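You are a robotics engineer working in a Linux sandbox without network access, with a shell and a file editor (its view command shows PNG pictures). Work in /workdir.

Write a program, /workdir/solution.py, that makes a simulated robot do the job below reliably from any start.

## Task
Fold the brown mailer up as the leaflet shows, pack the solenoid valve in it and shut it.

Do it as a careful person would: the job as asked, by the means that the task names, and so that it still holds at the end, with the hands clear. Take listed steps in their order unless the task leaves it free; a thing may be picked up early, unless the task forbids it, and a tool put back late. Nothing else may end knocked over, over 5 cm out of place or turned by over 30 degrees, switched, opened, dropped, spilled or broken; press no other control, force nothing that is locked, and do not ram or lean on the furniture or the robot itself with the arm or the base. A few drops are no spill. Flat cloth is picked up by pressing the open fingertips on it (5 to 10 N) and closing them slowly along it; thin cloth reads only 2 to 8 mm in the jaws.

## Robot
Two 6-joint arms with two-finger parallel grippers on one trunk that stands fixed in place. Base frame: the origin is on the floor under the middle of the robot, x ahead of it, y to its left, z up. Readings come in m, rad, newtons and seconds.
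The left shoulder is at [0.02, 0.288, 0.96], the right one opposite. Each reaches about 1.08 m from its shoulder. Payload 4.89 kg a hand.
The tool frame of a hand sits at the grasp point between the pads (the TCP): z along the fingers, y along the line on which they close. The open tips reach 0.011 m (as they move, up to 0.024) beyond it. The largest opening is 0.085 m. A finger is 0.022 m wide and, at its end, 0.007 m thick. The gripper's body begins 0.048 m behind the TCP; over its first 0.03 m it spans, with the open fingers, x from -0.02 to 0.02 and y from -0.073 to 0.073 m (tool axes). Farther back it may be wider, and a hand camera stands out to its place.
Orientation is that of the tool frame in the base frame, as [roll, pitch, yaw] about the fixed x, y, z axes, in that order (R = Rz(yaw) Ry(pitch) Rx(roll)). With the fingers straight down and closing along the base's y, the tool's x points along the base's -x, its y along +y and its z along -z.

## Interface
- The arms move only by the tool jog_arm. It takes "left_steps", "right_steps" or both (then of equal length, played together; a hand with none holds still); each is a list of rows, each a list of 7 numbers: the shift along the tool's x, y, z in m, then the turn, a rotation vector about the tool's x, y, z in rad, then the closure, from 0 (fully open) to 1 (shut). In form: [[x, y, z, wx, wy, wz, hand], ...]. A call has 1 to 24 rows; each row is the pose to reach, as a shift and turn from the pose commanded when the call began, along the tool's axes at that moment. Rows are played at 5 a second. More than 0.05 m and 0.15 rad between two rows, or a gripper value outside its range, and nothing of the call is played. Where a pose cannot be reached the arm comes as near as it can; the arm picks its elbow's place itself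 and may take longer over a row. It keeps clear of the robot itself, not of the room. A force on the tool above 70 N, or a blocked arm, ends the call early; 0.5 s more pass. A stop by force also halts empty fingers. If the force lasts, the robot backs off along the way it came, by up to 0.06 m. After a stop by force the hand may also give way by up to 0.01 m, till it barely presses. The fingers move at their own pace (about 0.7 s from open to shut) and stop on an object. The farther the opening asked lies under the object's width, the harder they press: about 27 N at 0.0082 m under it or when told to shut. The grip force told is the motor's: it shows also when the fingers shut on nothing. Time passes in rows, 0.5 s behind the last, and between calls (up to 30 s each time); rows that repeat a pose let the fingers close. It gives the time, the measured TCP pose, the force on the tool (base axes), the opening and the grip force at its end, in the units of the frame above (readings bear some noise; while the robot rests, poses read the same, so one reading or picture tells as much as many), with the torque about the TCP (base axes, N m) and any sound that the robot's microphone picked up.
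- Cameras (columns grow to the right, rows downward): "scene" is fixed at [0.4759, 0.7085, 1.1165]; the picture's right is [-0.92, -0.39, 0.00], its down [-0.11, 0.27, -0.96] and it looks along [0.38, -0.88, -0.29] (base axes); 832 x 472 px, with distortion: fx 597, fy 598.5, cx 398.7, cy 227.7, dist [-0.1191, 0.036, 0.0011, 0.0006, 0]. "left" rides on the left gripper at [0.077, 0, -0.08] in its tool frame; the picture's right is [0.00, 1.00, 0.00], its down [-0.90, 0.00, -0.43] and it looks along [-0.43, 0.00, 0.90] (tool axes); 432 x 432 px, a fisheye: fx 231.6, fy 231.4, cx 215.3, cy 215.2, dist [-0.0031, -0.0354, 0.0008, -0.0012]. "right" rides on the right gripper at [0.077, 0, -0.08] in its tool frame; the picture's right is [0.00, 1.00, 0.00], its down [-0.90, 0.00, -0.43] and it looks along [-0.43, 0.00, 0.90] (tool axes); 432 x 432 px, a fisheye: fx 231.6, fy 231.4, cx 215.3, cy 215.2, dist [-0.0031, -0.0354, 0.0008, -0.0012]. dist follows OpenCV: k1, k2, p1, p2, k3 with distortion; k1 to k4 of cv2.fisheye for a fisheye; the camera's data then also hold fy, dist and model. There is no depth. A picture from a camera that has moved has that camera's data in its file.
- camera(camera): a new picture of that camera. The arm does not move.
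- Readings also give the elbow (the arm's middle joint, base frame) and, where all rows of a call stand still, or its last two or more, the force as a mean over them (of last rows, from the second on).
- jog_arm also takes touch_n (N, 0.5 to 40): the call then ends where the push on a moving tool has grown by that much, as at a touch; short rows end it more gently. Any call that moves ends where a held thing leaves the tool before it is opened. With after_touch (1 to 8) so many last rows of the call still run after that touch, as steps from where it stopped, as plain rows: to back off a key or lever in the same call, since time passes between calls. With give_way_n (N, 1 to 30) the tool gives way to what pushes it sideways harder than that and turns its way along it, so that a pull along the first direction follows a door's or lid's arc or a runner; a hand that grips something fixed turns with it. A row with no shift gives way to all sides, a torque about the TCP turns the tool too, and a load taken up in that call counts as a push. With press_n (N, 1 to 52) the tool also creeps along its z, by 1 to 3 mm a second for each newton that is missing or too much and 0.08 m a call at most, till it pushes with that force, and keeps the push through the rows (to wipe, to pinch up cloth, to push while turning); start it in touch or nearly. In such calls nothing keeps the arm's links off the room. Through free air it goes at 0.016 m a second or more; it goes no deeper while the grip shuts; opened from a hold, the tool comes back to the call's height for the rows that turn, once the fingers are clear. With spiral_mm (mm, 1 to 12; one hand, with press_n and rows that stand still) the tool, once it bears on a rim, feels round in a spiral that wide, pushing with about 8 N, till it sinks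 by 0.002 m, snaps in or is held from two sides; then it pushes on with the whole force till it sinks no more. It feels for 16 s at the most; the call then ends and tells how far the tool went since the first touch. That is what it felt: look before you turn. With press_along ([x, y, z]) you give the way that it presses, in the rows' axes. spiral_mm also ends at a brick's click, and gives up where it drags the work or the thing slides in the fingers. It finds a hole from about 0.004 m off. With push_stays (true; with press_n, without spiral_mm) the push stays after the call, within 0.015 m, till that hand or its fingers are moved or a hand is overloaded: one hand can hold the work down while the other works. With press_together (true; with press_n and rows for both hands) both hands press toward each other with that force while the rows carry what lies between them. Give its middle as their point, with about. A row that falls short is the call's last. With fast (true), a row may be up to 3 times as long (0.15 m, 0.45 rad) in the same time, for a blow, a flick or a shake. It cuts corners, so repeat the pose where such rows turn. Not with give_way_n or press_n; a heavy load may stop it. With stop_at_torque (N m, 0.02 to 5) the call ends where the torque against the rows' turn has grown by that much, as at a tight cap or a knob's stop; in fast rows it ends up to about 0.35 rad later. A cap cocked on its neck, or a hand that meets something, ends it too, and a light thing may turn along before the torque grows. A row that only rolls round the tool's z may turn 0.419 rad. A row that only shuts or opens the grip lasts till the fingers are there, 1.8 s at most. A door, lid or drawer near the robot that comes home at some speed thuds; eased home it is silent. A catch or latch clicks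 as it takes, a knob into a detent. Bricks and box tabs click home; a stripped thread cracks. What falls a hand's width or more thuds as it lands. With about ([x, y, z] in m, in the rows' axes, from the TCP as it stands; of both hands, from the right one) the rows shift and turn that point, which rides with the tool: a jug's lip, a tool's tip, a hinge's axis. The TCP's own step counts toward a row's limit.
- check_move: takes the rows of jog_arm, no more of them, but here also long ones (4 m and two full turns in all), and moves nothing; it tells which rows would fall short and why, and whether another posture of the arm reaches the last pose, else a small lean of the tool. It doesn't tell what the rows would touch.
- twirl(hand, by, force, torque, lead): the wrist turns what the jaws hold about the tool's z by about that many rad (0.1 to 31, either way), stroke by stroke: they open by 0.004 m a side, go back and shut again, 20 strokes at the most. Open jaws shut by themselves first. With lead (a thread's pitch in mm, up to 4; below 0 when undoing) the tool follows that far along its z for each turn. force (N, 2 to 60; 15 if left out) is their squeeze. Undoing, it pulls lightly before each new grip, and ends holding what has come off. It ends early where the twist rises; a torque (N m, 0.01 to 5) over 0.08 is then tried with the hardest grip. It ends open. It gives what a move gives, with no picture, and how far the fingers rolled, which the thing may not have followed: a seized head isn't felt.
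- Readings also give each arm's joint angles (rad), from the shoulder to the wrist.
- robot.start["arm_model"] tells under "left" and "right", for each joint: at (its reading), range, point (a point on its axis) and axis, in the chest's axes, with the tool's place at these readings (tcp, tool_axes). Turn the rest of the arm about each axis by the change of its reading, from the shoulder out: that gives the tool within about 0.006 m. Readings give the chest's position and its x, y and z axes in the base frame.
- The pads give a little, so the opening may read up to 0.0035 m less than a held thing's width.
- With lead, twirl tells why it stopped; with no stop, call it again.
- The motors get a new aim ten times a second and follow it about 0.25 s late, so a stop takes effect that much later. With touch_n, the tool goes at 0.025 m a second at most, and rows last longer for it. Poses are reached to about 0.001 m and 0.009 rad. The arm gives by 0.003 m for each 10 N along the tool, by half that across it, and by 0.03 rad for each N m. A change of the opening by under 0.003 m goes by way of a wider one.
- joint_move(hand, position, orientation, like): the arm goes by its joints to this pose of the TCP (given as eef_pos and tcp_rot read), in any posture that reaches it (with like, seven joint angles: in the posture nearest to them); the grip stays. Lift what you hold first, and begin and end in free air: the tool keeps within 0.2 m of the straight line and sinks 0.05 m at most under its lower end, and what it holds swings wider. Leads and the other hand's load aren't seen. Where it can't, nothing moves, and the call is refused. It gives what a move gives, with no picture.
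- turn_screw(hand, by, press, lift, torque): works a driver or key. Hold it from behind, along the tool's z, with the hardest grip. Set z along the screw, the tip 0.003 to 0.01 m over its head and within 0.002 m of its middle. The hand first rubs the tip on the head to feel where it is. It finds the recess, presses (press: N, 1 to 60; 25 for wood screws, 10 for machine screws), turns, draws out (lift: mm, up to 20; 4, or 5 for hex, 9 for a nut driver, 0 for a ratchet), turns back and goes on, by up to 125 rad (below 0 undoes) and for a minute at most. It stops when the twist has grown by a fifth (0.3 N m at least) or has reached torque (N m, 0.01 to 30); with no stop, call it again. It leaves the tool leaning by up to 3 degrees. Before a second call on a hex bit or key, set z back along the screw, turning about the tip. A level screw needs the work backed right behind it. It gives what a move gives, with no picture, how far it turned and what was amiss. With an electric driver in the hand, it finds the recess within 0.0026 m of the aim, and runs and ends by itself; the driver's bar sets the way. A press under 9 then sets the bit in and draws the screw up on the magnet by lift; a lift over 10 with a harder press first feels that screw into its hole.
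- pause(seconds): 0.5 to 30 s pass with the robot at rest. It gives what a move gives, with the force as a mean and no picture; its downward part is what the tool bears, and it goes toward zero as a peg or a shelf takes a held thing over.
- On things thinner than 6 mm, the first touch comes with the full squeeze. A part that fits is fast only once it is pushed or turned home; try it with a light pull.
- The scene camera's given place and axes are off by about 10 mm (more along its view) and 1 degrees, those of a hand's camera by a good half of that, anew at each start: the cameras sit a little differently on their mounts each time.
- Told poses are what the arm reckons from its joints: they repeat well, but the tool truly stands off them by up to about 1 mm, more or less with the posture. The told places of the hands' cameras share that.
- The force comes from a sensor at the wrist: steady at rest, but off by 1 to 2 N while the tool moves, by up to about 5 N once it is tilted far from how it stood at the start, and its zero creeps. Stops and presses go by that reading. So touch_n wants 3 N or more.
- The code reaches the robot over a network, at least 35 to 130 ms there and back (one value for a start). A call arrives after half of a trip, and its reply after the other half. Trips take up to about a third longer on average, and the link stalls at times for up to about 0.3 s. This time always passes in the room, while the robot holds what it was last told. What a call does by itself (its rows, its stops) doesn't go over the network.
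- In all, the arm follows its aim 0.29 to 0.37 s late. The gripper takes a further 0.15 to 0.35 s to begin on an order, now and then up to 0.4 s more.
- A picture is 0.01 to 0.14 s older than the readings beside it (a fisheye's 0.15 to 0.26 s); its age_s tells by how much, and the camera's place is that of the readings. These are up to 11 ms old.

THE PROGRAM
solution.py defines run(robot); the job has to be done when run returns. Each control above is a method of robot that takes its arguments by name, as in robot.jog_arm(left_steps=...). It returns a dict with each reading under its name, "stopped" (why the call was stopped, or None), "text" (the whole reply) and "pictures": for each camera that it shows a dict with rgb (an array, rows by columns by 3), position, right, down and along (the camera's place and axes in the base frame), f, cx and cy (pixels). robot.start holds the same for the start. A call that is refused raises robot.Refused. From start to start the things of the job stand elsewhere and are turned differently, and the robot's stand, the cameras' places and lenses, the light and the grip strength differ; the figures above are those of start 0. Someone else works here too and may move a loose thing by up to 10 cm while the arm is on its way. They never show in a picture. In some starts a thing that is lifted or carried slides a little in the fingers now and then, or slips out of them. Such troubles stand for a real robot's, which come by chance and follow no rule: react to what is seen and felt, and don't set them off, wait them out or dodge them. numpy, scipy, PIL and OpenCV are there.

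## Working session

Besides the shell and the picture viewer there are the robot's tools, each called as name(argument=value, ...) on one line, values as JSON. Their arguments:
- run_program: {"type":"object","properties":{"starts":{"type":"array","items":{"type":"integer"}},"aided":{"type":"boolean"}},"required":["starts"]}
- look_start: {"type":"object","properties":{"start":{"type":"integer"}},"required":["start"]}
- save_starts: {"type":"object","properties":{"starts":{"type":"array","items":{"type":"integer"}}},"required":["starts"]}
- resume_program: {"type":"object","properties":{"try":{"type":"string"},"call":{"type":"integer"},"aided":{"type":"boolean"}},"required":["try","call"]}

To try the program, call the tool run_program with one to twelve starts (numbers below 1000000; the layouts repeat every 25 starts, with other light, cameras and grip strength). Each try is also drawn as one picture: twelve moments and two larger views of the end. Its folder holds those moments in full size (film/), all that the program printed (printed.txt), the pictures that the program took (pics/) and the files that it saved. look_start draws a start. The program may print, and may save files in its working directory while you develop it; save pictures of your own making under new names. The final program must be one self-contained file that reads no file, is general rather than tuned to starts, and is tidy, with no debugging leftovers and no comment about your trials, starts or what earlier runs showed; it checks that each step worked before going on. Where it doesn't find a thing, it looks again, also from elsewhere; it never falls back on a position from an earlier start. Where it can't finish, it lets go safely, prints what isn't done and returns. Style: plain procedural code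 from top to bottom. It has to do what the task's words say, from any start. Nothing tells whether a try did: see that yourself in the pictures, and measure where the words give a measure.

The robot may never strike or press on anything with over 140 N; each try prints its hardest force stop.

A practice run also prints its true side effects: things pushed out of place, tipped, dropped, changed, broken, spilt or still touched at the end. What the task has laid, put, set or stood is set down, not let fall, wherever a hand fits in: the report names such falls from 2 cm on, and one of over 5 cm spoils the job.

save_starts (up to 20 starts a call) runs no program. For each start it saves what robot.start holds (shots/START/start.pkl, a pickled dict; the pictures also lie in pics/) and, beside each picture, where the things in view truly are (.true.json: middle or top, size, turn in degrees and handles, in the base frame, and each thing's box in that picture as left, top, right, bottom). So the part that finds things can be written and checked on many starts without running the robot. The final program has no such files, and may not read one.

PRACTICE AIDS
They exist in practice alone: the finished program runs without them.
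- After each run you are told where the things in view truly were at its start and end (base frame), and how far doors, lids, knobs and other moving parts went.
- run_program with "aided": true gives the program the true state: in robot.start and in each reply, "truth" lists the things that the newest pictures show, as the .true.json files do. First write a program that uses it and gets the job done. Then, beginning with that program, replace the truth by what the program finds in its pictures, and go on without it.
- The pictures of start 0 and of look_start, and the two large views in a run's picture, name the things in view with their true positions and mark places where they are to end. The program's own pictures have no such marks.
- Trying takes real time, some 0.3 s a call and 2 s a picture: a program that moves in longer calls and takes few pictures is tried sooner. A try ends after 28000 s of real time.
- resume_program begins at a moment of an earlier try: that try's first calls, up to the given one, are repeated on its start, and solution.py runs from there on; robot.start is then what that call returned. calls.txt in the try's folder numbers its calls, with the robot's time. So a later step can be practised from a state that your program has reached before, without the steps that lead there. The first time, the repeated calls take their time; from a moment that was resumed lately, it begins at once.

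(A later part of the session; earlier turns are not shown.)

run_program(starts=[272,273,274,275,276,277,278,279,280,281,287,290])

```text
start 272: the program ran to its end; ended at 480 s after 240 calls; force stops 0; side effects: none; picture: runs/081_start272/film.png
truly, at the start (base frame, m): brown mailer middle [0.784, -0.099, 0.741], turned -24.0 degrees; solenoid valve middle [0.823, -0.304, 0.753], turned 131.0 degrees; brown mailer inside top [0.786, -0.096, 0.743], turned -24.0 degrees; brown mailer left lid wing middle [0.757, 0.09, 0.741], turned to 0.0 degrees (shut 90.0, open 0.0); brown mailer left back ear middle [0.713, 0.02, 0.741], turned to 0.0 degrees (shut 90.0, open 0.0); brown mailer left inner wall middle [0.618, -0.025, 0.741], turned to 0.0 degrees (shut 90.0, open 0.0); brown mailer left wall top middle [0.646, -0.038, 0.741], turned to 0.0 degrees (shut 90.0, open 0.0); brown mailer left outer wall middle [0.674, -0.05, 0.741], turned to -0.0 degrees (shut 90.0, open 0.0); brown mailer lid middle [0.85, 0.048, 0.741], turned to -0.0 degrees (shut 90.0, open 0.0); brown mailer tuck flap middle [0.881, 0.118, 0.741], turned to -0.0 degrees (shut 90.0, open 0.0); brown mailer back wall middle [0.818, -0.025, 0.741], turned to -0.0 degrees (shut 90.0, open 0.0); brown mailer left front ear middle [0.648, -0.126, 0.741], turned to -0.0 degrees (shut 90.0, open 0.0); brown mailer right lid wing middle [0.944, 0.007, 0.741], turned to 0.0 degrees (shut 90.0, open 0.0); brown mailer front wall middle [0.751, -0.174, 0.741], turned to 0.0 degrees (shut 90.0, open 0.0); brown mailer right back ear middle [0.921, -0.073, 0.741], turned to 0.0 degrees (shut 90.0, open 0.0)
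truly, at the end (base frame, m): brown mailer right wall top middle [0.658, -0.087, 0.797], turned to 88.3 degrees (shut 90.0, open 0.0); brown mailer left wall top middle [0.653, 0.093, 0.797], turned to 90.1 degrees (shut 90.0, open 0.0); brown mailer left outer wall middle [0.653, 0.097, 0.769], turned to 89.5 degrees (shut 90.0, open 0.0); brown mailer right outer wall middle [0.658, -0.09, 0.769], turned to 89.5 degrees (shut 90.0, open 0.0); brown mailer right inner wall middle [0.658, -0.083, 0.77], turned to 90.9 degrees (shut 90.0, open 0.0); brown mailer left inner wall middle [0.653, 0.09, 0.769], turned to 89.1 degrees (shut 90.0, open 0.0); brown mailer lid middle [0.656, 0.003, 0.794], turned to 91.1 degrees (shut 90.0, open 0.0); brown mailer front wall middle [0.601, 0.002, 0.769], turned to 88.4 degrees (shut 90.0, open 0.0)
truly, parts that move: brown mailer left lid wing turns from 90 (shut) to 0 (open) degrees: 0 at the start, 0 to 163.6 on the way, 94.7 at the end; brown mailer left back ear turns from 90 (shut) to 0 (open) degrees: 0 at the start, -1.5 to 152.9 on the way, 89.5 at the end; brown mailer left inner wall turns from 90 (shut) to 0 (open) degrees: 0 at the start, -0.1 to 108.2 on the way, 89.1 at the end; brown mailer left wall top turns from 90 (shut) to 0 (open) degrees: 0 at the start, -0.1 to 99.3 on the way, 90.1 at the end; brown mailer left outer wall turns from 90 (shut) to 0 (open) degrees: -0 at the start, -0 to 90.5 on the way, 89.5 at the end; brown mailer lid turns from 90 (shut) to 0 (open) degrees: -0 at the start, -11.2 to 91.3 on the way, 91.1 at the end; brown mailer tuck flap turns from 90 (shut) to 0 (open) degrees: -0 at the start, -1.4 to 108.1 on the way, 88.4 at the end; brown mailer back wall turns from 90 (shut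) to 0 (open) degrees: -0 at the start, -0.5 to 135.1 on the way, 91.4 at the end
The mailer is folded, packed and shut.

start 273: the program ran to its end; ended at 520 s after 263 calls; force stops 1, the hardest at 70 N; side effects: none; picture: runs/081_start273/film.png
truly, at the start (base frame, m): brown mailer middle [0.789, -0.123, 0.741], turned 32.0 degrees; solenoid valve middle [0.818, -0.279, 0.753], turned 75.0 degrees; brown mailer inside top [0.787, -0.12, 0.743], turned 32.0 degrees; brown mailer tuck flap middle [0.664, 0.079, 0.741], turned to -0.0 degrees (shut 90.0, open 0.0); brown mailer lid middle [0.704, 0.014, 0.741], turned to -0.0 degrees (shut 90.0, open 0.0); brown mailer left lid wing middle [0.617, -0.039, 0.741], turned to 0.0 degrees (shut 90.0, open 0.0); brown mailer right lid wing middle [0.79, 0.068, 0.741], turned to 0.0 degrees (shut 90.0, open 0.0); brown mailer back wall middle [0.746, -0.054, 0.741], turned to -0.0 degrees (shut 90.0, open 0.0); brown mailer left back ear middle [0.65, -0.115, 0.741], turned to 0.0 degrees (shut 90.0, open 0.0); brown mailer right back ear middle [0.843, 0.005, 0.741], turned to 0.0 degrees (shut 90.0, open 0.0); brown mailer left outer wall middle [0.686, -0.187, 0.741], turned to -0.0 degrees (shut 90.0, open 0.0); brown mailer left wall top middle [0.66, -0.203, 0.741], turned to 0.0 degrees (shut 90.0, open 0.0); brown mailer right outer wall middle [0.892, -0.059, 0.741], turned to -0.0 degrees (shut 90.0, open 0.0); brown mailer left inner wall middle [0.634, -0.219, 0.741], turned to 0.0 degrees (shut 90.0, open 0.0); brown mailer right wall top middle [0.918, -0.043, 0.741], turned to 0.0 degrees (shut 90.0, open 0.0); brown mailer right inner wall middle [0.944, -0.027,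 0.741], turned to 0.0 degrees (shut 90.0, open 0.0)
truly, at the end (base frame, m): brown mailer right wall top middle [0.641, -0.088, 0.797], turned to 86.4 degrees (shut 90.0, open 0.0); brown mailer left wall top middle [0.641, 0.093, 0.797], turned to 88.6 degrees (shut 90.0, open 0.0); brown mailer right outer wall middle [0.642, -0.091, 0.769], turned to 89.5 degrees (shut 90.0, open 0.0); brown mailer left outer wall middle [0.641, 0.096, 0.769], turned to 89.5 degrees (shut 90.0, open 0.0); brown mailer right inner wall middle [0.641, -0.084, 0.77], turned to 92.8 degrees (shut 90.0, open 0.0); brown mailer left inner wall middle [0.641, 0.089, 0.77], turned to 90.7 degrees (shut 90.0, open 0.0); brown mailer lid middle [0.641, 0.003, 0.794], turned to 91.1 degrees (shut 90.0, open 0.0); brown mailer front wall middle [0.585, 0.002, 0.769], turned to 86.5 degrees (shut 90.0, open 0.0); brown mailer tuck flap middle [0.59, 0.002, 0.768], turned to 88.3 degrees (shut 90.0, open 0.0)
truly, parts that move: brown mailer tuck flap turns from 90 (shut) to 0 (open) degrees: -0 at the start, -2.7 to 109.6 on the way, 88.3 at the end; brown mailer lid turns from 90 (shut) to 0 (open) degrees: -0 at the start, -6.5 to 91.1 on the way, 91.1 at the end; brown mailer left lid wing turns from 90 (shut) to 0 (open) degrees: 0 at the start, 0 to 162.7 on the way, 94.1 at the end; brown mailer right lid wing turns from 90 (shut) to 0 (open) degrees: 0 at the start, -0.7 to 163.1 on the way, 94.4 at the end; brown mailer back wall turns from 90 (shut) to 0 (open) degrees: -0 at the start, -0.5 to 135.7 on the way, 91.4 at the end; brown mailer left back ear turns from 90 (shut) to 0 (open) degrees: 0 at the start, -2.4 to 151.3 on the way, 89.5 at the end; brown mailer right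 back ear turns from 90 (shut) to 0 (open) degrees: 0 at the start, -2.4 to 150.4 on the way, 89.5 at the end; brown mailer left outer wall turns from 90 (shut) to 0 (open) degrees: -0 at the start, -0 to 90.5 on the way, 89.5 at the end
The mailer is folded, packed and shut.

start 274: the program ran to its end; ended at 467 s after 227 calls; force stops 0; side effects: none; picture: runs/081_start274/film.png
truly, at the start (base frame, m): brown mailer middle [0.729, 0.024, 0.741], turned -108.0 degrees; solenoid valve middle [0.853, -0.187, 0.753], turned -175.0 degrees; brown mailer inside top [0.733, 0.022, 0.743], turned -108.0 degrees; brown mailer right inner wall middle [0.672, -0.15, 0.741], turned to 0.0 degrees (shut 90.0, open 0.0); brown mailer right wall top middle [0.682, -0.121, 0.741], turned to 0.0 degrees (shut 90.0, open 0.0); brown mailer right outer wall middle [0.692, -0.091, 0.741], turned to -0.0 degrees (shut 90.0, open 0.0); brown mailer right back ear middle [0.77, -0.109, 0.741], turned to 0.0 degrees (shut 90.0, open 0.0); brown mailer left front ear middle [0.689, 0.156, 0.741], turned to -0.0 degrees (shut 90.0, open 0.0); brown mailer front wall middle [0.652, 0.049, 0.741], turned to 0.0 degrees (shut 90.0, open 0.0); brown mailer right front ear middle [0.618, -0.059, 0.741], turned to -0.0 degrees (shut 90.0, open 0.0); brown mailer right lid wing middle [0.852, -0.124, 0.741], turned to 0.0 degrees (shut 90.0, open 0.0); brown mailer left outer wall middle [0.767, 0.139, 0.741], turned to -0.0 degrees (shut 90.0, open 0.0); brown mailer left wall top middle [0.777, 0.168, 0.741], turned to 0.0 degrees (shut 90.0, open 0.0); brown mailer left inner wall middle [0.786, 0.197, 0.741], turned to 0.0 degrees (shut 90.0, open 0.0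); brown mailer back wall middle [0.807, -0.002, 0.741], turned to -0.0 degrees (shut 90.0, open 0.0); brown mailer lid middle [0.883, -0.027, 0.741], turned to -0.0 degrees (shut 90.0, open 0.0)
truly, at the end (base frame, m): brown mailer left wall top middle [0.657, 0.093, 0.797], turned to 89.7 degrees (shut 90.0, open 0.0); brown mailer right wall top middle [0.662, -0.088, 0.797], turned to 87.9 degrees (shut 90.0, open 0.0); brown mailer left outer wall middle [0.656, 0.096, 0.769], turned to 89.5 degrees (shut 90.0, open 0.0); brown mailer right outer wall middle [0.662, -0.091, 0.769], turned to 89.5 degrees (shut 90.0, open 0.0); brown mailer left lid wing middle [0.657, 0.084, 0.774], turned to 92.4 degrees (shut 90.0, open 0.0); brown mailer left inner wall middle [0.657, 0.089, 0.77], turned to 89.5 degrees (shut 90.0, open 0.0); brown mailer right inner wall middle [0.662, -0.084, 0.77], turned to 91.3 degrees (shut 90.0, open 0.0); brown mailer lid middle [0.659, 0.002, 0.794], turned to 91.1 degrees (shut 90.0, open 0.0); brown mailer front wall middle [0.605, 0.001, 0.769], turned to 88.8 degrees (shut 90.0, open 0.0); brown mailer back wall middle [0.713, 0.004, 0.769], turned to 91.4 degrees (shut 90.0, open 0.0)
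truly, parts that move: brown mailer right inner wall turns from 90 (shut) to 0 (open) degrees: 0 at the start, 0 to 109.8 on the way, 91.3 at the end; brown mailer right wall top turns from 90 (shut) to 0 (open) degrees: 0 at the start, 0 to 99.1 on the way, 87.9 at the end; brown mailer right outer wall turns from 90 (shut) to 0 (open) degrees: -0 at the start, -0 to 90.5 on the way, 89.5 at the end; brown mailer right back ear turns from 90 (shut) to 0 (open) degrees: 0 at the start, -1.1 to 154.2 on the way, 89.5 at the end; brown mailer left front ear turns from 90 (shut) to 0 (open) degrees: -0 at the start, -0.7 to 156 on the way, 89.5 at the end; brown mailer front wall turns from 90 (shut) to 0 (open) degrees: 0 at the start, -1 to 134.6 on the way, 88.8 at the end; brown mailer right front ear turns from 90 (shut) to 0 (open) degrees: -0 at the start, -0.7 to 155.4 on the way, 89.5 at the end; brown mailer right lid wing turns from 90 (shut) to 0 (open) degrees: 0 at the start, -0.9 to 164 on the way, 94.9 at the end
The mailer is folded, packed and shut.

start 275: the program ran to its end; ended at 468 s after 229 calls; force stops 0; side effects: none; picture: runs/081_start275/film.png
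truly, at the start (base frame, m): brown mailer middle [0.759, 0.009, 0.741], turned -111.0 degrees; solenoid valve middle [0.726, -0.235, 0.753], turned 26.0 degrees; brown mailer inside top [0.762, 0.008, 0.743], turned -111.0 degrees; brown mailer left front ear middle [0.725, 0.144, 0.741], turned to -0.0 degrees (shut 90.0, open 0.0); brown mailer front wall middle [0.683, 0.039, 0.741], turned to 0.0 degrees (shut 90.0, open 0.0); brown mailer left outer wall middle [0.803, 0.122, 0.741], turned to -0.0 degrees (shut 90.0, open 0.0); brown mailer left wall top middle [0.814, 0.151, 0.741], turned to 0.0 degrees (shut 90.0, open 0.0); brown mailer left inner wall middle [0.825, 0.179, 0.741], turned to 0.0 degrees (shut 90.0, open 0.0); brown mailer left back ear middle [0.875, 0.086, 0.741], turned to 0.0 degrees (shut 90.0, open 0.0); brown mailer right front ear middle [0.643, -0.067, 0.741], turned to -0.0 degrees (shut 90.0, open 0.0); brown mailer right inner wall middle [0.693, -0.16, 0.741], turned to 0.0 degrees (shut 90.0, open 0.0); brown mailer back wall middle [0.835, -0.02, 0.741], turned to -0.0 degrees (shut 90.0, open 0.0); brown mailer right wall top middle [0.704, -0.132, 0.741], turned to 0.0 degrees (shut 90.0, open 0.0); brown mailer right outer wall middle [0.715, -0.103, 0.741], turned to -0.0 degrees (shut 90.0, open 0.0); brown mailer left lid wing middle [0.947, 0.046, 0.741], turned to 0.0 degrees (shut 90.0, open 0.0); brown mailer right back ear middle [0.792, -0.126, 0.741], turned to 0.0 degrees (shut 90.0, open 0.0)
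truly, at the end (base frame, m): brown mailer right wall top middle [0.654, -0.088, 0.797], turned to 87.4 degrees (shut 90.0, open 0.0); brown mailer left wall top middle [0.65, 0.093, 0.796], turned to 90.7 degrees (shut 90.0, open 0.0); brown mailer left front ear middle [0.619, 0.092, 0.769], turned to 89.5 degrees (shut 90.0, open 0.0); brown mailer right outer wall middle [0.654, -0.091, 0.769], turned to 89.5 degrees (shut 90.0, open 0.0); brown mailer left outer wall middle [0.65, 0.096, 0.769], turned to 89.5 degrees (shut 90.0, open 0.0); brown mailer left lid wing middle [0.651, 0.083, 0.774], turned to 94.5 degrees (shut 90.0, open 0.0); brown mailer right inner wall middle [0.654, -0.084, 0.77], turned to 91.9 degrees (shut 90.0, open 0.0); brown mailer left inner wall middle [0.65, 0.089, 0.769], turned to 88.5 degrees (shut 90.0, open 0.0); brown mailer lid middle [0.653, 0.002, 0.794], turned to 91.1 degrees (shut 90.0, open 0.0); brown mailer front wall middle [0.597, 0.001, 0.769], turned to 86.9 degrees (shut 90.0, open 0.0); brown mailer tuck flap middle [0.601, 0.001, 0.768], turned to 88.3 degrees (shut 90.0, open 0.0); brown mailer back wall middle [0.706, 0.004, 0.769], turned to 91.4 degrees (shut 90.0, open 0.0)
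truly, parts that move: brown mailer left front ear turns from 90 (shut) to 0 (open) degrees: -0 at the start, -0.1 to 158.4 on the way, 89.5 at the end; brown mailer front wall turns from 90 (shut) to 0 (open) degrees: 0 at the start, -0.9 to 134.2 on the way, 86.9 at the end; brown mailer left outer wall turns from 90 (shut) to 0 (open) degrees: -0 at the start, -0 to 90.5 on the way, 89.5 at the end; brown mailer left wall top turns from 90 (shut) to 0 (open) degrees: 0 at the start, 0 to 97.7 on the way, 90.7 at the end; brown mailer left inner wall turns from 90 (shut) to 0 (open) degrees: 0 at the start, 0 to 108.4 on the way, 88.5 at the end; brown mailer left back ear turns from 90 (shut) to 0 (open) degrees: 0 at the start, -1.2 to 152 on the way, 89.5 at the end; brown mailer right front ear turns from 90 (shut) to 0 (open) degrees: -0 at the start, -0.1 to 155.4 on the way, 89.4 at the end; brown mailer right inner wall turns from 90 (shut) to 0 (open) degrees: 0 at the start, 0 to 108.6 on the way, 91.9 at the end
The mailer is folded, packed and shut.

start 276: the program ran to its end; ended at 443 s after 214 calls; force stops 0; side effects: none; picture: runs/081_start276/film.png
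truly, at the start (base frame, m): brown mailer middle [0.726, -0.041, 0.741], turned -89.0 degrees; solenoid valve middle [0.801, -0.371, 0.753], turned 144.0 degrees; brown mailer inside top [0.73, -0.041, 0.743], turned -89.0 degrees; brown mailer left front ear middle [0.643, 0.07, 0.741], turned to -0.0 degrees (shut 90.0, open 0.0); brown mailer left inner wall middle [0.722, 0.141, 0.741], turned to 0.0 degrees (shut 90.0, open 0.0); brown mailer left wall top middle [0.722, 0.111, 0.741], turned to 0.0 degrees (shut 90.0, open 0.0); brown mailer left outer wall middle [0.723, 0.08, 0.741], turned to -0.0 degrees (shut 90.0, open 0.0); brown mailer front wall middle [0.645, -0.043, 0.741], turned to -0.0 degrees (shut 90.0, open 0.0); brown mailer right front ear middle [0.649, -0.157, 0.741], turned to -0.0 degrees (shut 90.0, open 0.0); brown mailer left back ear middle [0.803, 0.074, 0.741], turned to 0.0 degrees (shut 90.0, open 0.0); brown mailer right inner wall middle [0.731, -0.223, 0.741], turned to 0.0 degrees (shut 90.0, open 0.0); brown mailer right wall top middle [0.73, -0.193, 0.741], turned to 0.0 degrees (shut 90.0, open 0.0); brown mailer right outer wall middle [0.729, -0.162, 0.741], turned to -0.0 degrees (shut 90.0, open 0.0); brown mailer back wall middle [0.808, -0.039, 0.741], turned to -0.0 degrees (shut 90.0, open 0.0); brown mailer left lid wing middle [0.886, 0.065, 0.741], turned to 0.0 degrees (shut 90.0, open 0.0); brown mailer right back ear middle [0.809, -0.153, 0.741], turned to 0.0 degrees (shut 90.0, open 0.0)
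truly, at the end (base frame, m): brown mailer right wall top middle [0.712, -0.09, 0.797], turned to 87.9 degrees (shut 90.0, open 0.0); brown mailer left wall top middle [0.703, 0.09, 0.797], turned to 90.2 degrees (shut 90.0, open 0.0); brown mailer right outer wall middle [0.712, -0.093, 0.769], turned to 89.5 degrees (shut 90.0, open 0.0); brown mailer left outer wall middle [0.703, 0.094, 0.769], turned to 89.5 degrees (shut 90.0, open 0.0); brown mailer right inner wall middle [0.712, -0.086, 0.77], turned to 91.3 degrees (shut 90.0, open 0.0); brown mailer left lid wing middle [0.704, 0.081, 0.774], turned to 92.2 degrees (shut 90.0, open 0.0); brown mailer left inner wall middle [0.704, 0.086, 0.769], turned to 89.1 degrees (shut 90.0, open 0.0); brown mailer lid middle [0.708, 0.0, 0.794], turned to 91.1 degrees (shut 90.0, open 0.0); brown mailer front wall middle [0.653, -0.003, 0.769], turned to 88.2 degrees (shut 90.0, open 0.0); brown mailer tuck flap middle [0.656, -0.002, 0.768], turned to 88.4 degrees (shut 90.0, open 0.0); brown mailer back wall middle [0.761, 0.003, 0.769], turned to 91.4 degrees (shut 90.0, open 0.0)
truly, parts that move: brown mailer left front ear turns from 90 (shut) to 0 (open) degrees: -0 at the start, -0 to 157.3 on the way, 89.5 at the end; brown mailer left inner wall turns from 90 (shut) to 0 (open) degrees: 0 at the start, 0 to 106.1 on the way, 89.1 at the end; brown mailer left wall top turns from 90 (shut) to 0 (open) degrees: 0 at the start, 0 to 99.3 on the way, 90.2 at the end; brown mailer left outer wall turns from 90 (shut) to 0 (open) degrees: -0 at the start, -0 to 90.5 on the way, 89.5 at the end; brown mailer front wall turns from 90 (shut) to 0 (open) degrees: -0 at the start, -1 to 134.1 on the way, 88.2 at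 the end; brown mailer right front ear turns from 90 (shut) to 0 (open) degrees: -0 at the start, -0.1 to 157.3 on the way, 89.4 at the end; brown mailer left back ear turns from 90 (shut) to 0 (open) degrees: 0 at the start, -1.4 to 152.2 on the way, 89.5 at the end; brown mailer right inner wall turns from 90 (shut) to 0 (open) degrees: 0 at the start, 0 to 108.7 on the way, 91.3 at the end
The mailer is folded, packed and shut.

start 277: the program ran to its end; ended at 452 s after 220 calls; force stops 0; side effects: none; picture: runs/081_start277/film.png
truly, at the start (base frame, m): brown mailer middle [0.773, -0.018, 0.741], turned -94.0 degrees; solenoid valve middle [0.949, -0.243, 0.753], turned 119.0 degrees; brown mailer inside top [0.777, -0.018, 0.743], turned -94.0 degrees; brown mailer left front ear middle [0.7, 0.1, 0.741], turned to -0.0 degrees (shut 90.0, open 0.0); brown mailer front wall middle [0.692, -0.013, 0.741], turned to -0.0 degrees (shut 90.0, open 0.0); brown mailer left wall top middle [0.783, 0.134, 0.741], turned to 0.0 degrees (shut 90.0, open 0.0); brown mailer left outer wall middle [0.781, 0.103, 0.741], turned to -0.0 degrees (shut 90.0, open 0.0); brown mailer left inner wall middle [0.784, 0.164, 0.741], turned to 0.0 degrees (shut 90.0, open 0.0); brown mailer right front ear middle [0.686, -0.126, 0.741], turned to -0.0 degrees (shut 90.0, open 0.0); brown mailer right inner wall middle [0.761, -0.2, 0.741], turned to 0.0 degrees (shut 90.0, open 0.0); brown mailer right wall top middle [0.763, -0.17, 0.741], turned to 0.0 degrees (shut 90.0, open 0.0); brown mailer right outer wall middle [0.765, -0.139, 0.741], turned to -0.0 degrees (shut 90.0, open 0.0); brown mailer left back ear middle [0.86, 0.09, 0.741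], turned to 0.0 degrees (shut 90.0, open 0.0); brown mailer back wall middle [0.854, -0.023, 0.741], turned to -0.0 degrees (shut 90.0, open 0.0)
truly, at the end (base frame, m): brown mailer left wall top middle [0.758, 0.093, 0.797], turned to 90.4 degrees (shut 90.0, open 0.0); brown mailer right wall top middle [0.752, -0.087, 0.797], turned to 87.6 degrees (shut 90.0, open 0.0); brown mailer left outer wall middle [0.758, 0.096, 0.769], turned to 89.5 degrees (shut 90.0, open 0.0); brown mailer left lid wing middle [0.758, 0.083, 0.774], turned to 94.1 degrees (shut 90.0, open 0.0); brown mailer right outer wall middle [0.752, -0.091, 0.769], turned to 89.5 degrees (shut 90.0, open 0.0); brown mailer left inner wall middle [0.758, 0.089, 0.769], turned to 88.9 degrees (shut 90.0, open 0.0); brown mailer right inner wall middle [0.752, -0.084, 0.77], turned to 91.7 degrees (shut 90.0, open 0.0); brown mailer lid middle [0.755, 0.003, 0.794], turned to 91.1 degrees (shut 90.0, open 0.0); brown mailer front wall middle [0.7, 0.005, 0.769], turned to 88.2 degrees (shut 90.0, open 0.0); brown mailer tuck flap middle [0.703, 0.005, 0.768], turned to 88.4 degrees (shut 90.0, open 0.0); brown mailer back wall middle [0.808, 0.001, 0.769], turned to 91.4 degrees (shut 90.0, open 0.0)
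truly, parts that move: brown mailer left front ear turns from 90 (shut) to 0 (open) degrees: -0 at the start, -0 to 156.6 on the way, 89.4 at the end; brown mailer front wall turns from 90 (shut) to 0 (open) degrees: -0 at the start, -1.1 to 130.8 on the way, 88.2 at the end; brown mailer left wall top turns from 90 (shut) to 0 (open) degrees: 0 at the start, 0 to 99.3 on the way, 90.4 at the end; brown mailer left outer wall turns from 90 (shut) to 0 (open) degrees: -0 at the start, -0 to 90.4 on the way, 89.5 at the end; brown mailer left inner wall turns from 90 (shut) to 0 (open) degrees: 0 at the start, 0 to 106.1 on the way, 88.9 at the end; brown mailer right front ear turns from 90 (shut) to 0 (open) degrees: -0 at the start, -0 to 155.4 on the way, 89.4 at the end; brown mailer right inner wall turns from 90 (shut) to 0 (open) degrees: 0 at the start, 0 to 107.6 on the way, 91.7 at the end; brown mailer right wall top turns from 90 (shut) to 0 (open) degrees: 0 at the start, 0 to 99.3 on the way, 87.6 at the end
The mailer is folded, packed and shut.

start 278: the program ran to its end; ended at 460 s after 220 calls; force stops 0; side effects: none; picture: runs/081_start278/film.png
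truly, at the start (base frame, m): brown mailer middle [0.78, 0.001, 0.741], turned -49.0 degrees; solenoid valve middle [0.833, -0.332, 0.753], turned 167.0 degrees; brown mailer inside top [0.783, 0.003, 0.743], turned -49.0 degrees; brown mailer left inner wall middle [0.661, 0.139, 0.741], turned to 0.0 degrees (shut 90.0, open 0.0); brown mailer left front ear middle [0.645, 0.034, 0.741], turned to -0.0 degrees (shut 90.0, open 0.0); brown mailer left wall top middle [0.681, 0.116, 0.741], turned to 0.0 degrees (shut 90.0, open 0.0); brown mailer left outer wall middle [0.701, 0.092, 0.741], turned to -0.0 degrees (shut 90.0, open 0.0); brown mailer left back ear middle [0.766, 0.139, 0.741], turned to 0.0 degrees (shut 90.0, open 0.0); brown mailer front wall middle [0.718, -0.052, 0.741], turned to 0.0 degrees (shut 90.0, open 0.0); brown mailer right front ear middle [0.793, -0.138, 0.741], turned to -0.0 degrees (shut 90.0, open 0.0); brown mailer left lid wing middle [0.836, 0.184, 0.741], turned to 0.0 degrees (shut 90.0, open 0.0); brown mailer back wall middle [0.842, 0.054, 0.741], turned to -0.0 degrees (shut 90.0, open 0.0); brown mailer right inner wall middle [0.898, -0.138, 0.741], turned to 0.0 degrees (shut 90.0, open 0.0); brown mailer right wall top middle [0.879, -0.115, 0.741], turned to 0.0 degrees (shut 90.0, open 0.0); brown mailer right outer wall middle [0.858, -0.091, 0.741], turned to -0.0 degrees (shut 90.0, open 0.0); brown mailer lid middle [0.902, 0.106, 0.741], turned to -0.0 degrees (shut 90.0, open 0.0)
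truly, at the end (base frame, m): brown mailer left wall top middle [0.701, 0.091, 0.797], turned to 90.1 degrees (shut 90.0, open 0.0); brown mailer right wall top middle [0.714, -0.089, 0.797], turned to 89.4 degrees (shut 90.0, open 0.0); brown mailer left outer wall middle [0.701, 0.094, 0.769], turned to 89.5 degrees (shut 90.0, open 0.0); brown mailer right outer wall middle [0.714, -0.092, 0.769], turned to 89.5 degrees (shut 90.0, open 0.0); brown mailer left inner wall middle [0.701, 0.087, 0.769], turned to 89.2 degrees (shut 90.0, open 0.0); brown mailer right inner wall middle [0.713, -0.085, 0.77], turned to 89.8 degrees (shut 90.0, open 0.0); brown mailer lid middle [0.708, 0.001, 0.794], turned to 91.1 degrees (shut 90.0, open 0.0); brown mailer front wall middle [0.653, -0.003, 0.769], turned to 88.5 degrees (shut 90.0, open 0.0)
truly, parts that move: brown mailer left inner wall turns from 90 (shut) to 0 (open) degrees: 0 at the start, 0 to 107.3 on the way, 89.2 at the end; brown mailer left front ear turns from 90 (shut) to 0 (open) degrees: -0 at the start, -0 to 157 on the way, 89.5 at the end; brown mailer left wall top turns from 90 (shut) to 0 (open) degrees: 0 at the start, 0 to 99.2 on the way, 90.1 at the end; brown mailer left outer wall turns from 90 (shut) to 0 (open) degrees: -0 at the start, -0 to 90.5 on the way, 89.5 at the end; brown mailer left back ear turns from 90 (shut) to 0 (open) degrees: 0 at the start, -1.5 to 153.6 on the way, 89.5 at the end; brown mailer front wall turns from 90 (shut) to 0 (open) degrees: 0 at the start, -1 to 134 on the way, 88.5 at the end; brown mailer right front ear turns from 90 (shut) to 0 (open) degrees: -0 at the start, -0 to 155 on the way, 89.5 at the end; brown mailer left lid wing turns from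 90 (shut) to 0 (open) degrees: 0 at the start, -1.5 to 163.3 on the way, 94.4 at the end
The mailer is folded, packed and shut.

start 279: the program ran to its end; ended at 487 s after 246 calls; force stops 0; side effects: none; picture: runs/081_start279/film.png
truly, at the start (base frame, m): brown mailer middle [0.789, -0.03, 0.741], turned 35.0 degrees; solenoid valve middle [0.903, -0.323, 0.753], turned 88.0 degrees; brown mailer inside top [0.787, -0.027, 0.743], turned 35.0 degrees; brown mailer left lid wing middle [0.613, 0.046, 0.741], turned to 0.0 degrees (shut 90.0, open 0.0); brown mailer tuck flap middle [0.655, 0.165, 0.741], turned to -0.0 degrees (shut 90.0, open 0.0); brown mailer lid middle [0.698, 0.103, 0.741], turned to -0.0 degrees (shut 90.0, open 0.0); brown mailer left back ear middle [0.651, -0.029, 0.741], turned to 0.0 degrees (shut 90.0, open 0.0); brown mailer back wall middle [0.743, 0.037, 0.741], turned to -0.0 degrees (shut 90.0, open 0.0); brown mailer left inner wall middle [0.639, -0.134, 0.741], turned to 0.0 degrees (shut 90.0, open 0.0); brown mailer left front ear middle [0.741, -0.161, 0.741], turned to -0.0 degrees (shut 90.0, open 0.0); brown mailer right lid wing middle [0.781, 0.161, 0.741], turned to 0.0 degrees (shut 90.0, open 0.0); brown mailer left wall top middle [0.664, -0.116, 0.741], turned to 0.0 degrees (shut 90.0, open 0.0); brown mailer left outer wall middle [0.69, -0.099, 0.741], turned to -0.0 degrees (shut 90.0, open 0.0); brown mailer right back ear middle [0.838, 0.1, 0.741], turned to 0.0 degrees (shut 90.0, open 0.0)
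truly, at the end (base frame, m): brown mailer right wall top middle [0.705, -0.089, 0.797], turned to 87.5 degrees (shut 90.0, open 0.0); brown mailer left wall top middle [0.694, 0.091, 0.797], turned to 90.0 degrees (shut 90.0, open 0.0); brown mailer right outer wall middle [0.705, -0.092, 0.769], turned to 89.5 degrees (shut 90.0, open 0.0); brown mailer left outer wall middle [0.694, 0.095, 0.769], turned to 89.5 degrees (shut 90.0, open 0.0); brown mailer left lid wing middle [0.695, 0.081, 0.774], turned to 95.0 degrees (shut 90.0, open 0.0); brown mailer right inner wall middle [0.705, -0.085, 0.77], turned to 91.8 degrees (shut 90.0, open 0.0); brown mailer left inner wall middle [0.695, 0.088, 0.77], turned to 89.2 degrees (shut 90.0, open 0.0); brown mailer lid middle [0.7, 0.001, 0.794], turned to 91.1 degrees (shut 90.0, open 0.0); brown mailer front wall middle [0.645, -0.002, 0.769], turned to 87.8 degrees (shut 90.0, open 0.0); brown mailer tuck flap middle [0.648, -0.002, 0.768], turned to 88.4 degrees (shut 90.0, open 0.0); brown mailer back wall middle [0.753, 0.005, 0.769], turned to 91.4 degrees (shut 90.0, open 0.0)
truly, parts that move: brown mailer left lid wing turns from 90 (shut) to 0 (open) degrees: 0 at the start, 0 to 164.2 on the way, 95 at the end; brown mailer tuck flap turns from 90 (shut) to 0 (open) degrees: -0 at the start, -1.5 to 108.8 on the way, 88.4 at the end; brown mailer lid turns from 90 (shut) to 0 (open) degrees: -0 at the start, -8.2 to 91.2 on the way, 91.1 at the end; brown mailer left back ear turns from 90 (shut) to 0 (open) degrees: 0 at the start, -2.7 to 152.8 on the way, 89.5 at the end; brown mailer back wall turns from 90 (shut) to 0 (open) degrees: -0 at the start, -0.5 to 135.8 on the way, 91.4 at the end;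 brown mailer left inner wall turns from 90 (shut) to 0 (open) degrees: 0 at the start, 0 to 108.2 on the way, 89.2 at the end; brown mailer left front ear turns from 90 (shut) to 0 (open) degrees: -0 at the start, -1.4 to 158.5 on the way, 89.4 at the end; brown mailer right lid wing turns from 90 (shut) to 0 (open) degrees: 0 at the start, -1.4 to 163.3 on the way, 94.4 at the end
The mailer is folded, packed and shut.

start 280: the program ran to its end; ended at 460 s after 224 calls; force stops 0; side effects: none; picture: runs/081_start280/film.png
truly, at the start (base frame, m): brown mailer middle [0.745, 0.013, 0.741], turned -48.0 degrees; solenoid valve middle [0.851, -0.205, 0.753], turned -155.0 degrees; brown mailer inside top [0.748, 0.016, 0.743], turned -48.0 degrees; brown mailer left lid wing middle [0.797, 0.197, 0.741], turned to 0.0 degrees (shut 90.0, open 0.0); brown mailer left back ear middle [0.728, 0.151, 0.741], turned to 0.0 degrees (shut 90.0, open 0.0); brown mailer left inner wall middle [0.623, 0.149, 0.741], turned to 0.0 degrees (shut 90.0, open 0.0); brown mailer left wall top middle [0.643, 0.126, 0.741], turned to 0.0 degrees (shut 90.0, open 0.0); brown mailer left outer wall middle [0.664, 0.103, 0.741], turned to -0.0 degrees (shut 90.0, open 0.0); brown mailer lid middle [0.865, 0.121, 0.741], turned to -0.0 degrees (shut 90.0, open 0.0); brown mailer tuck flap middle [0.921, 0.172, 0.741], turned to -0.0 degrees (shut 90.0, open 0.0); brown mailer back wall middle [0.805, 0.068, 0.741], turned to -0.0 degrees (shut 90.0, open 0.0); brown mailer left front ear middle [0.609, 0.044, 0.741], turned to -0.0 degrees (shut 90.0, open 0.0); brown mailer right front ear middle [0.761, -0.125, 0.741], turned to -0.0 degrees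 (shut 90.0, open 0.0); brown mailer right lid wing middle [0.934, 0.046, 0.741], turned to 0.0 degrees (shut 90.0, open 0.0); brown mailer front wall middle [0.684, -0.041, 0.741], turned to 0.0 degrees (shut 90.0, open 0.0); brown mailer right back ear middle [0.88, -0.018, 0.741], turned to 0.0 degrees (shut 90.0, open 0.0)
truly, at the end (base frame, m): brown mailer middle [0.652, 0.0, 0.741], turned -88.0 degrees; brown mailer left wall top middle [0.649, 0.09, 0.797], turned to 90.0 degrees (shut 90.0, open 0.0); brown mailer right wall top middle [0.656, -0.09, 0.797], turned to 87.3 degrees (shut 90.0, open 0.0); brown mailer left outer wall middle [0.649, 0.094, 0.769], turned to 89.5 degrees (shut 90.0, open 0.0); brown mailer right outer wall middle [0.656, -0.093, 0.769], turned to 89.5 degrees (shut 90.0, open 0.0); brown mailer left inner wall middle [0.649, 0.087, 0.77], turned to 89.3 degrees (shut 90.0, open 0.0); brown mailer right inner wall middle [0.656, -0.086, 0.77], turned to 92.0 degrees (shut 90.0, open 0.0); brown mailer lid middle [0.652, 0.0, 0.794], turned to 91.1 degrees (shut 90.0, open 0.0); brown mailer front wall middle [0.597, -0.002, 0.769], turned to 88.4 degrees (shut 90.0, open 0.0)
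truly, parts that move: brown mailer left lid wing turns from 90 (shut) to 0 (open) degrees: 0 at the start, -3.7 to 163.6 on the way, 94.8 at the end; brown mailer left back ear turns from 90 (shut) to 0 (open) degrees: 0 at the start, -2 to 153 on the way, 89.5 at the end; brown mailer left inner wall turns from 90 (shut) to 0 (open) degrees: 0 at the start, 0 to 108.6 on the way, 89.3 at the end; brown mailer left wall top turns from 90 (shut) to 0 (open) degrees: 0 at the start, 0 to 99.4 on the way, 90 at the end; brown mailer left outer wall turns from 90 (shut) to 0 (open) degrees: -0 at the start, -0 to 90.5 on the way, 89.5 at the end; brown mailer lid turns from 90 (shut) to 0 (open) degrees: -0 at the start, -11.6 to 91.1 on the way, 91.1 at the end; brown mailer tuck flap turns from 90 (shut) to 0 (open) degrees: -0 at the start, -1.2 to 108.7 on the way, 88.4 at the end; brown mailer back wall turns from 90 (shut) to 0 (open) degrees: -0 at the start, -0.6 to 135.4 on the way, 91.4 at the end
The mailer is folded, packed and shut.

start 281: the program ran to its end; ended at 476 s after 232 calls; force stops 0; side effects: none; picture: runs/081_start281/film.png
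truly, at the start (base frame, m): brown mailer middle [0.727, 0.037, 0.741], turned -63.0 degrees; solenoid valve middle [0.938, -0.218, 0.753], turned 97.0 degrees; brown mailer inside top [0.731, 0.039, 0.743], turned -63.0 degrees; brown mailer left inner wall middle [0.645, 0.199, 0.741], turned to 0.0 degrees (shut 90.0, open 0.0); brown mailer left wall top middle [0.658, 0.172, 0.741], turned to 0.0 degrees (shut 90.0, open 0.0); brown mailer left outer wall middle [0.672, 0.145, 0.741], turned to -0.0 degrees (shut 90.0, open 0.0); brown mailer left back ear middle [0.747, 0.175, 0.741], turned to 0.0 degrees (shut 90.0, open 0.0); brown mailer left front ear middle [0.604, 0.102, 0.741], turned to -0.0 degrees (shut 90.0, open 0.0); brown mailer left lid wing middle [0.826, 0.201, 0.741], turned to 0.0 degrees (shut 90.0, open 0.0); brown mailer back wall middle [0.8, 0.074, 0.741], turned to -0.0 degrees (shut 90.0, open 0.0); brown mailer front wall middle [0.655, 0.0, 0.741], turned to 0.0 degrees (shut 90.0, open 0.0); brown mailer lid middle [0.871, 0.11, 0.741], turned to -0.0 degrees (shut 90.0, open 0.0); brown mailer right front ear middle [0.707, -0.1, 0.741], turned to -0.0 degrees (shut 90.0, open 0.0); brown mailer right inner wall middle [0.81, -0.125, 0.741], turned to 0.0 degrees (shut 90.0, open 0.0); brown mailer tuck flap middle [0.939, 0.145, 0.741], turned to -0.0 degrees (shut 90.0, open 0.0); brown mailer right wall top middle [0.796, -0.098, 0.741], turned to 0.0 degrees (shut 90.0, open 0.0)
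truly, at the end (base frame, m): brown mailer left wall top middle [0.647, 0.091, 0.797], turned to 90.3 degrees (shut 90.0, open 0.0); brown mailer right wall top middle [0.66, -0.089, 0.797], turned to 88.3 degrees (shut 90.0, open 0.0); brown mailer left outer wall middle [0.647, 0.095, 0.769], turned to 89.5 degrees (shut 90.0, open 0.0); brown mailer right outer wall middle [0.66, -0.092, 0.769], turned to 89.5 degrees (shut 90.0, open 0.0); brown mailer left inner wall middle [0.647, 0.088, 0.769], turned to 89.0 degrees (shut 90.0, open 0.0); brown mailer right inner wall middle [0.659, -0.085, 0.77], turned to 90.9 degrees (shut 90.0, open 0.0); brown mailer lid middle [0.653, 0.001, 0.794], turned to 91.1 degrees (shut 90.0, open 0.0); brown mailer front wall middle [0.599, -0.002, 0.769], turned to 88.4 degrees (shut 90.0, open 0.0); brown mailer back wall middle [0.706, 0.005, 0.769], turned to 91.4 degrees (shut 90.0, open 0.0)
truly, parts that move: brown mailer left inner wall turns from 90 (shut) to 0 (open) degrees: 0 at the start, 0 to 109.1 on the way, 89 at the end; brown mailer left wall top turns from 90 (shut) to 0 (open) degrees: 0 at the start, 0 to 99.4 on the way, 90.3 at the end; brown mailer left outer wall turns from 90 (shut) to 0 (open) degrees: -0 at the start, -0 to 90.5 on the way, 89.5 at the end; brown mailer left back ear turns from 90 (shut) to 0 (open) degrees: 0 at the start, -1.8 to 153.5 on the way, 89.5 at the end; brown mailer left front ear turns from 90 (shut) to 0 (open) degrees: -0 at the start, -0 to 158.7 on the way, 89.4 at the end; brown mailer left lid wing turns from 90 (shut) to 0 (open) degrees: 0 at the start, 0 to 165.2 on the way, 95.6 at the end; brown mailer back wall turns from 90 (shut) to 0 (open) degrees: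 -0 at the start, -0.5 to 135.2 on the way, 91.4 at the end; brown mailer front wall turns from 90 (shut) to 0 (open) degrees: 0 at the start, -1 to 133.7 on the way, 88.4 at the end
The mailer is folded, packed and shut.

start 287: the program ran to its end; ended at 498 s after 230 calls; force stops 1, the hardest at 70 N; side effects: none; picture: runs/081_start287/film.png
truly, at the start (base frame, m): brown mailer middle [0.741, 0.023, 0.741], turned -53.0 degrees; solenoid valve middle [0.68, -0.246, 0.753], turned 28.0 degrees; brown mailer inside top [0.744, 0.025, 0.743], turned -53.0 degrees; brown mailer left inner wall middle [0.63, 0.167, 0.741], turned to 0.0 degrees (shut 90.0, open 0.0); brown mailer left wall top middle [0.648, 0.143, 0.741], turned to 0.0 degrees (shut 90.0, open 0.0); brown mailer left outer wall middle [0.667, 0.119, 0.741], turned to -0.0 degrees (shut 90.0, open 0.0); brown mailer left back ear middle [0.735, 0.161, 0.741], turned to 0.0 degrees (shut 90.0, open 0.0); brown mailer left front ear middle [0.608, 0.064, 0.741], turned to -0.0 degrees (shut 90.0, open 0.0); brown mailer left lid wing middle [0.807, 0.202, 0.741], turned to 0.0 degrees (shut 90.0, open 0.0); brown mailer back wall middle [0.805, 0.072, 0.741], turned to -0.0 degrees (shut 90.0, open 0.0); brown mailer front wall middle [0.676, -0.027, 0.741], turned to 0.0 degrees (shut 90.0, open 0.0); brown mailer right front ear middle [0.746, -0.116, 0.741], turned to -0.0 degrees (shut 90.0, open 0.0); brown mailer lid middle [0.869, 0.121, 0.741], turned to -0.0 degrees (shut 90.0, open 0.0); brown mailer right inner wall middle [0.851, -0.122, 0.741], turned to 0.0 degrees (shut 90.0, open 0.0); brown mailer tuck flap middle [0.929, 0.167, 0.741], turned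 to -0.0 degrees (shut 90.0, open 0.0); brown mailer right wall top middle [0.833, -0.098, 0.741], turned to 0.0 degrees (shut 90.0, open 0.0)
truly, at the end (base frame, m): brown mailer middle [0.649, 0.002, 0.741], turned -88.0 degrees; brown mailer left wall top middle [0.645, 0.092, 0.797], turned to 90.4 degrees (shut 90.0, open 0.0); brown mailer right wall top middle [0.653, -0.088, 0.797], turned to 88.6 degrees (shut 90.0, open 0.0); brown mailer left outer wall middle [0.645, 0.095, 0.769], turned to 89.5 degrees (shut 90.0, open 0.0); brown mailer right outer wall middle [0.653, -0.092, 0.769], turned to 89.5 degrees (shut 90.0, open 0.0); brown mailer left inner wall middle [0.645, 0.088, 0.769], turned to 88.9 degrees (shut 90.0, open 0.0); brown mailer right inner wall middle [0.653, -0.084, 0.77], turned to 90.7 degrees (shut 90.0, open 0.0); brown mailer lid middle [0.649, 0.002, 0.794], turned to 91.1 degrees (shut 90.0, open 0.0); brown mailer front wall middle [0.594, 0.0, 0.769], turned to 88.5 degrees (shut 90.0, open 0.0); brown mailer tuck flap middle [0.598, 0.0, 0.768], turned to 88.4 degrees (shut 90.0, open 0.0)
truly, parts that move: brown mailer left inner wall turns from 90 (shut) to 0 (open) degrees: 0 at the start, 0 to 105.7 on the way, 88.9 at the end; brown mailer left wall top turns from 90 (shut) to 0 (open) degrees: 0 at the start, 0 to 99.3 on the way, 90.4 at the end; brown mailer left outer wall turns from 90 (shut) to 0 (open) degrees: -0 at the start, -0 to 90.5 on the way, 89.5 at the end; brown mailer left back ear turns from 90 (shut) to 0 (open) degrees: 0 at the start, -1.3 to 152.6 on the way, 89.5 at the end; brown mailer left front ear turns from 90 (shut) to 0 (open) degrees: -0 at the start, -0 to 157.7 on the way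, 89.5 at the end; brown mailer left lid wing turns from 90 (shut) to 0 (open) degrees: 0 at the start, 0 to 163.5 on the way, 94.8 at the end; brown mailer back wall turns from 90 (shut) to 0 (open) degrees: -0 at the start, -0.6 to 135 on the way, 91.4 at the end; brown mailer front wall turns from 90 (shut) to 0 (open) degrees: 0 at the start, -0.8 to 133.4 on the way, 88.5 at the end
The mailer is folded, packed and shut.

start 290: the program ran to its end; ended at 500 s after 251 calls; force stops 0; side effects: none; picture: runs/081_start290/film.png
truly, at the start (base frame, m): brown mailer middle [0.848, -0.051, 0.741], turned 136.0 degrees; solenoid valve middle [0.919, -0.31, 0.753], turned 30.0 degrees; brown mailer inside top [0.846, -0.054, 0.743], turned 136.0 degrees; brown mailer right inner wall middle [0.718, 0.076, 0.741], turned to 0.0 degrees (shut 90.0, open 0.0); brown mailer right wall top middle [0.74, 0.055, 0.741], turned to 0.0 degrees (shut 90.0, open 0.0); brown mailer right back ear middle [0.711, -0.029, 0.741], turned to 0.0 degrees (shut 90.0, open 0.0); brown mailer right outer wall middle [0.762, 0.034, 0.741], turned to -0.0 degrees (shut 90.0, open 0.0); brown mailer right lid wing middle [0.662, -0.096, 0.741], turned to 0.0 degrees (shut 90.0, open 0.0); brown mailer tuck flap middle [0.682, -0.221, 0.741], turned to -0.0 degrees (shut 90.0, open 0.0); brown mailer right front ear middle [0.823, 0.086, 0.741], turned to -0.0 degrees (shut 90.0, open 0.0); brown mailer left lid wing middle [0.808, -0.238, 0.741], turned to 0.0 degrees (shut 90.0, open 0.0); brown mailer lid middle [0.736, -0.166, 0.741], turned to -0.0 degrees (shut 90.0, open 0.0); brown mailer back wall middle [0.791, -0.109, 0.741], turned to -0.0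 degrees (shut 90.0, open 0.0)
truly, at the end (base frame, m): brown mailer left wall top middle [0.75, 0.088, 0.797], turned to 89.9 degrees (shut 90.0, open 0.0); brown mailer right wall top middle [0.762, -0.092, 0.797], turned to 89.1 degrees (shut 90.0, open 0.0); brown mailer right front ear middle [0.731, -0.094, 0.768], turned to 89.5 degrees (shut 90.0, open 0.0); brown mailer left outer wall middle [0.75, 0.092, 0.769], turned to 89.5 degrees (shut 90.0, open 0.0); brown mailer right outer wall middle [0.762, -0.095, 0.769], turned to 89.5 degrees (shut 90.0, open 0.0); brown mailer left inner wall middle [0.751, 0.084, 0.77], turned to 89.4 degrees (shut 90.0, open 0.0); brown mailer right inner wall middle [0.762, -0.088, 0.77], turned to 90.2 degrees (shut 90.0, open 0.0); brown mailer lid middle [0.757, -0.002, 0.794], turned to 91.1 degrees (shut 90.0, open 0.0); brown mailer front wall middle [0.702, -0.005, 0.769], turned to 88.5 degrees (shut 90.0, open 0.0); brown mailer tuck flap middle [0.705, -0.005, 0.768], turned to 88.4 degrees (shut 90.0, open 0.0)
truly, parts that move: brown mailer right inner wall turns from 90 (shut) to 0 (open) degrees: 0 at the start, 0 to 107.6 on the way, 90.2 at the end; brown mailer right wall top turns from 90 (shut) to 0 (open) degrees: 0 at the start, 0 to 99.3 on the way, 89.1 at the end; brown mailer right back ear turns from 90 (shut) to 0 (open) degrees: 0 at the start, -2.3 to 152.8 on the way, 89.5 at the end; brown mailer right outer wall turns from 90 (shut) to 0 (open) degrees: -0 at the start, -0 to 90.5 on the way, 89.5 at the end; brown mailer right lid wing turns from 90 (shut) to 0 (open) degrees: 0 at the start, -0.9 to 163.2 on the way, 94.4 at the end; brown mailer tuck flap turns from 90 (shut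) to 0 (open) degrees: -0 at the start, -1.1 to 109.1 on the way, 88.4 at the end; brown mailer right front ear turns from 90 (shut) to 0 (open) degrees: -0 at the start, -0 to 157.2 on the way, 89.5 at the end; brown mailer left lid wing turns from 90 (shut) to 0 (open) degrees: 0 at the start, 0 to 164.6 on the way, 95.2 at the end
The mailer is folded, packed and shut.
```

```bash
cd /workdir; md5sum solution.py tmp/final_081.py; python3 sheet.py 081 | cut -c1-80; python3 - <<'E'
import re,glob
for d in sorted(glob.glob('runs/081_start*')):
    s=''.join({'jog_arm':'j','camera':'c','pause':'p'}[l.split()[-1]] for l in open(d+'/calls.txt'))
    groups=re.findall(r'[jp]+c+',s)
    print(d[-3:],' '.join(re.sub(r'j+',lambda m:str(len(m[0])),g) for g in groups))
E
```

```text
ecf6f7e382a665408d07f42d21f13d66  solution.py
ecf6f7e382a665408d07f42d21f13d66  tmp/final_081.py
runs/081_start272 ['225'] The mailer is folded, packed and shut.
runs/081_start273 ['253'] The mailer is folded, packed and shut.
runs/081_start274 ['211'] The mailer is folded, packed and shut.
runs/081_start275 ['215'] The mailer is folded, packed and shut.
runs/081_start276 ['197'] The mailer is folded, packed and shut.
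runs/081_start277 ['205'] The mailer is folded, packed and shut.
runs/081_start278 ['204'] The mailer is folded, packed and shut.
runs/081_start279 ['233'] The mailer is folded, packed and shut.
runs/081_start280 ['210'] The mailer is folded, packed and shut.
runs/081_start281 ['218'] The mailer is folded, packed and shut.
runs/081_start287 ['217'] The mailer is folded, packed and shut.
runs/081_start290 ['237'] The mailer is folded, packed and shut.
272 1cc 1cc 1cc 1cc 2c 9cc 5cc 5cc 5cc 5cc 6p4cc 3p4cc 3p2p4cc 3p2p4cc 3p4cc 3p4cc 17p4cc 10p4cc 5cc 1c 6c 6cc 1c 4p3cc 3p3cc 5p4p3cc 5p2p1cc
273 1cc 1cc 1cc 1cc 2c 9cc 7cc 5cc 5cc 5cc 5cc 5cc 5cc 6p4cc 3p4cc 3p2p4cc 3p2p4cc 3p4cc 3p4cc 17p4cc 10p4cc 5cc 1c 6c 6cc 1c 4p3cc 3p3cc 5p4p3cc 5p2p1cc
274 1cc 1cc 1cc 1cc 2c 9cc 5cc 5cc 6p4cc 3p4cc 3p2p4cc 3p2p4cc 3p4cc 3p4cc 17p4cc 10p4cc 5cc 1c 6c 6cc 1c 4p3cc 3p3cc 5p4p3cc 6p2p1cc
275 1cc 1cc 1cc 1cc 2c 9cc 5cc 5cc 6p4cc 3p4cc 3p2p4cc 3p2p4cc 3p4cc 3p4cc 17p4cc 10p4cc 5cc 1c 2c 6c 6cc 1c 4p3cc 3p3cc 5p4p3cc 5p2p1cc
276 1cc 1cc 1cc 1cc 1cc 5cc 5cc 6p4cc 3p4cc 3p2p4cc 3p2p4cc 3p4cc 3p4cc 16p4cc 10p4cc 5cc 1c 6c 6cc 1c 4p3cc 3p3cc 5p4p3cc 5p2p1cc
277 1cc 1cc 1cc 1cc 1cc 5cc 5cc 6p4cc 3p4cc 3p2p4cc 3p2p4cc 3p4cc 3p4cc 18p4cc 10p4cc 5cc 1c 1c 1c 6c 6cc 1c 4p3cc 3p3cc 5p4p3cc 5p2p1cc
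278 1cc 1cc 1cc 1cc 1cc 5cc 5cc 6p4cc 3p4cc 3p2p4cc 3p2p4cc 3p4cc 3p4cc 16p4cc 10p4cc 5cc 1c 2c 2c 6c 6cc 1c 4p3cc 3p3cc 5p4p3cc 5p2p1cc
279 1cc 1cc 1cc 1cc 1cc 5cc 5cc 5cc 5cc 5cc 5cc 6p4cc 3p4cc 3p2p4cc 3p2p4cc 3p4cc 3p4cc 18p4cc 10p4cc 5cc 1c 1c 6c 6cc 1c 4p3cc 3p3cc 5p4p3cc 5p2p1cc
280 1cc 1cc 1cc 1cc 2c 9cc 5cc 5cc 6p4cc 3p4cc 3p2p4cc 3p2p4cc 3p4cc 3p4cc 15p4cc 10p4cc 5cc 1c 6c 6cc 1c 4p3cc 3p3cc 5p4p3cc 5p2p1cc
281 1cc 1cc 1cc 1cc 1cc 5cc 5cc 5cc 5cc 6p4cc 3p4cc 3p2p4cc 3p2p4cc 3p4cc 3p4cc 16p4cc 10p4cc 5cc 1c 1c 1c 6c 6cc 1c 4p3cc 3p3cc 5p4p3cc 5p2p1cc
287 1cc 1cc 1cc 1cc 2c 9cc 7cc 5cc 6p4cc 3p4cc 3p2p4cc 3p2p4cc 3p4cc 3p4cc 19p4cc 10p4cc 5cc 1c 6c 6cc 1c 4p3cc 3p3cc 5p4p3cc 5p2p1cc
290 1cc 1cc 1cc 1cc 2c 9cc 5cc 5cc 5cc 5cc 5cc 6p4cc 3p4cc 3p2p4cc 3p2p4cc 3p4cc 3p4cc 19p4cc 10p4cc 5cc 1c 1c 6c 6cc 1c 4p3cc 3p3cc 5p4p3cc 5p2p1cc
```

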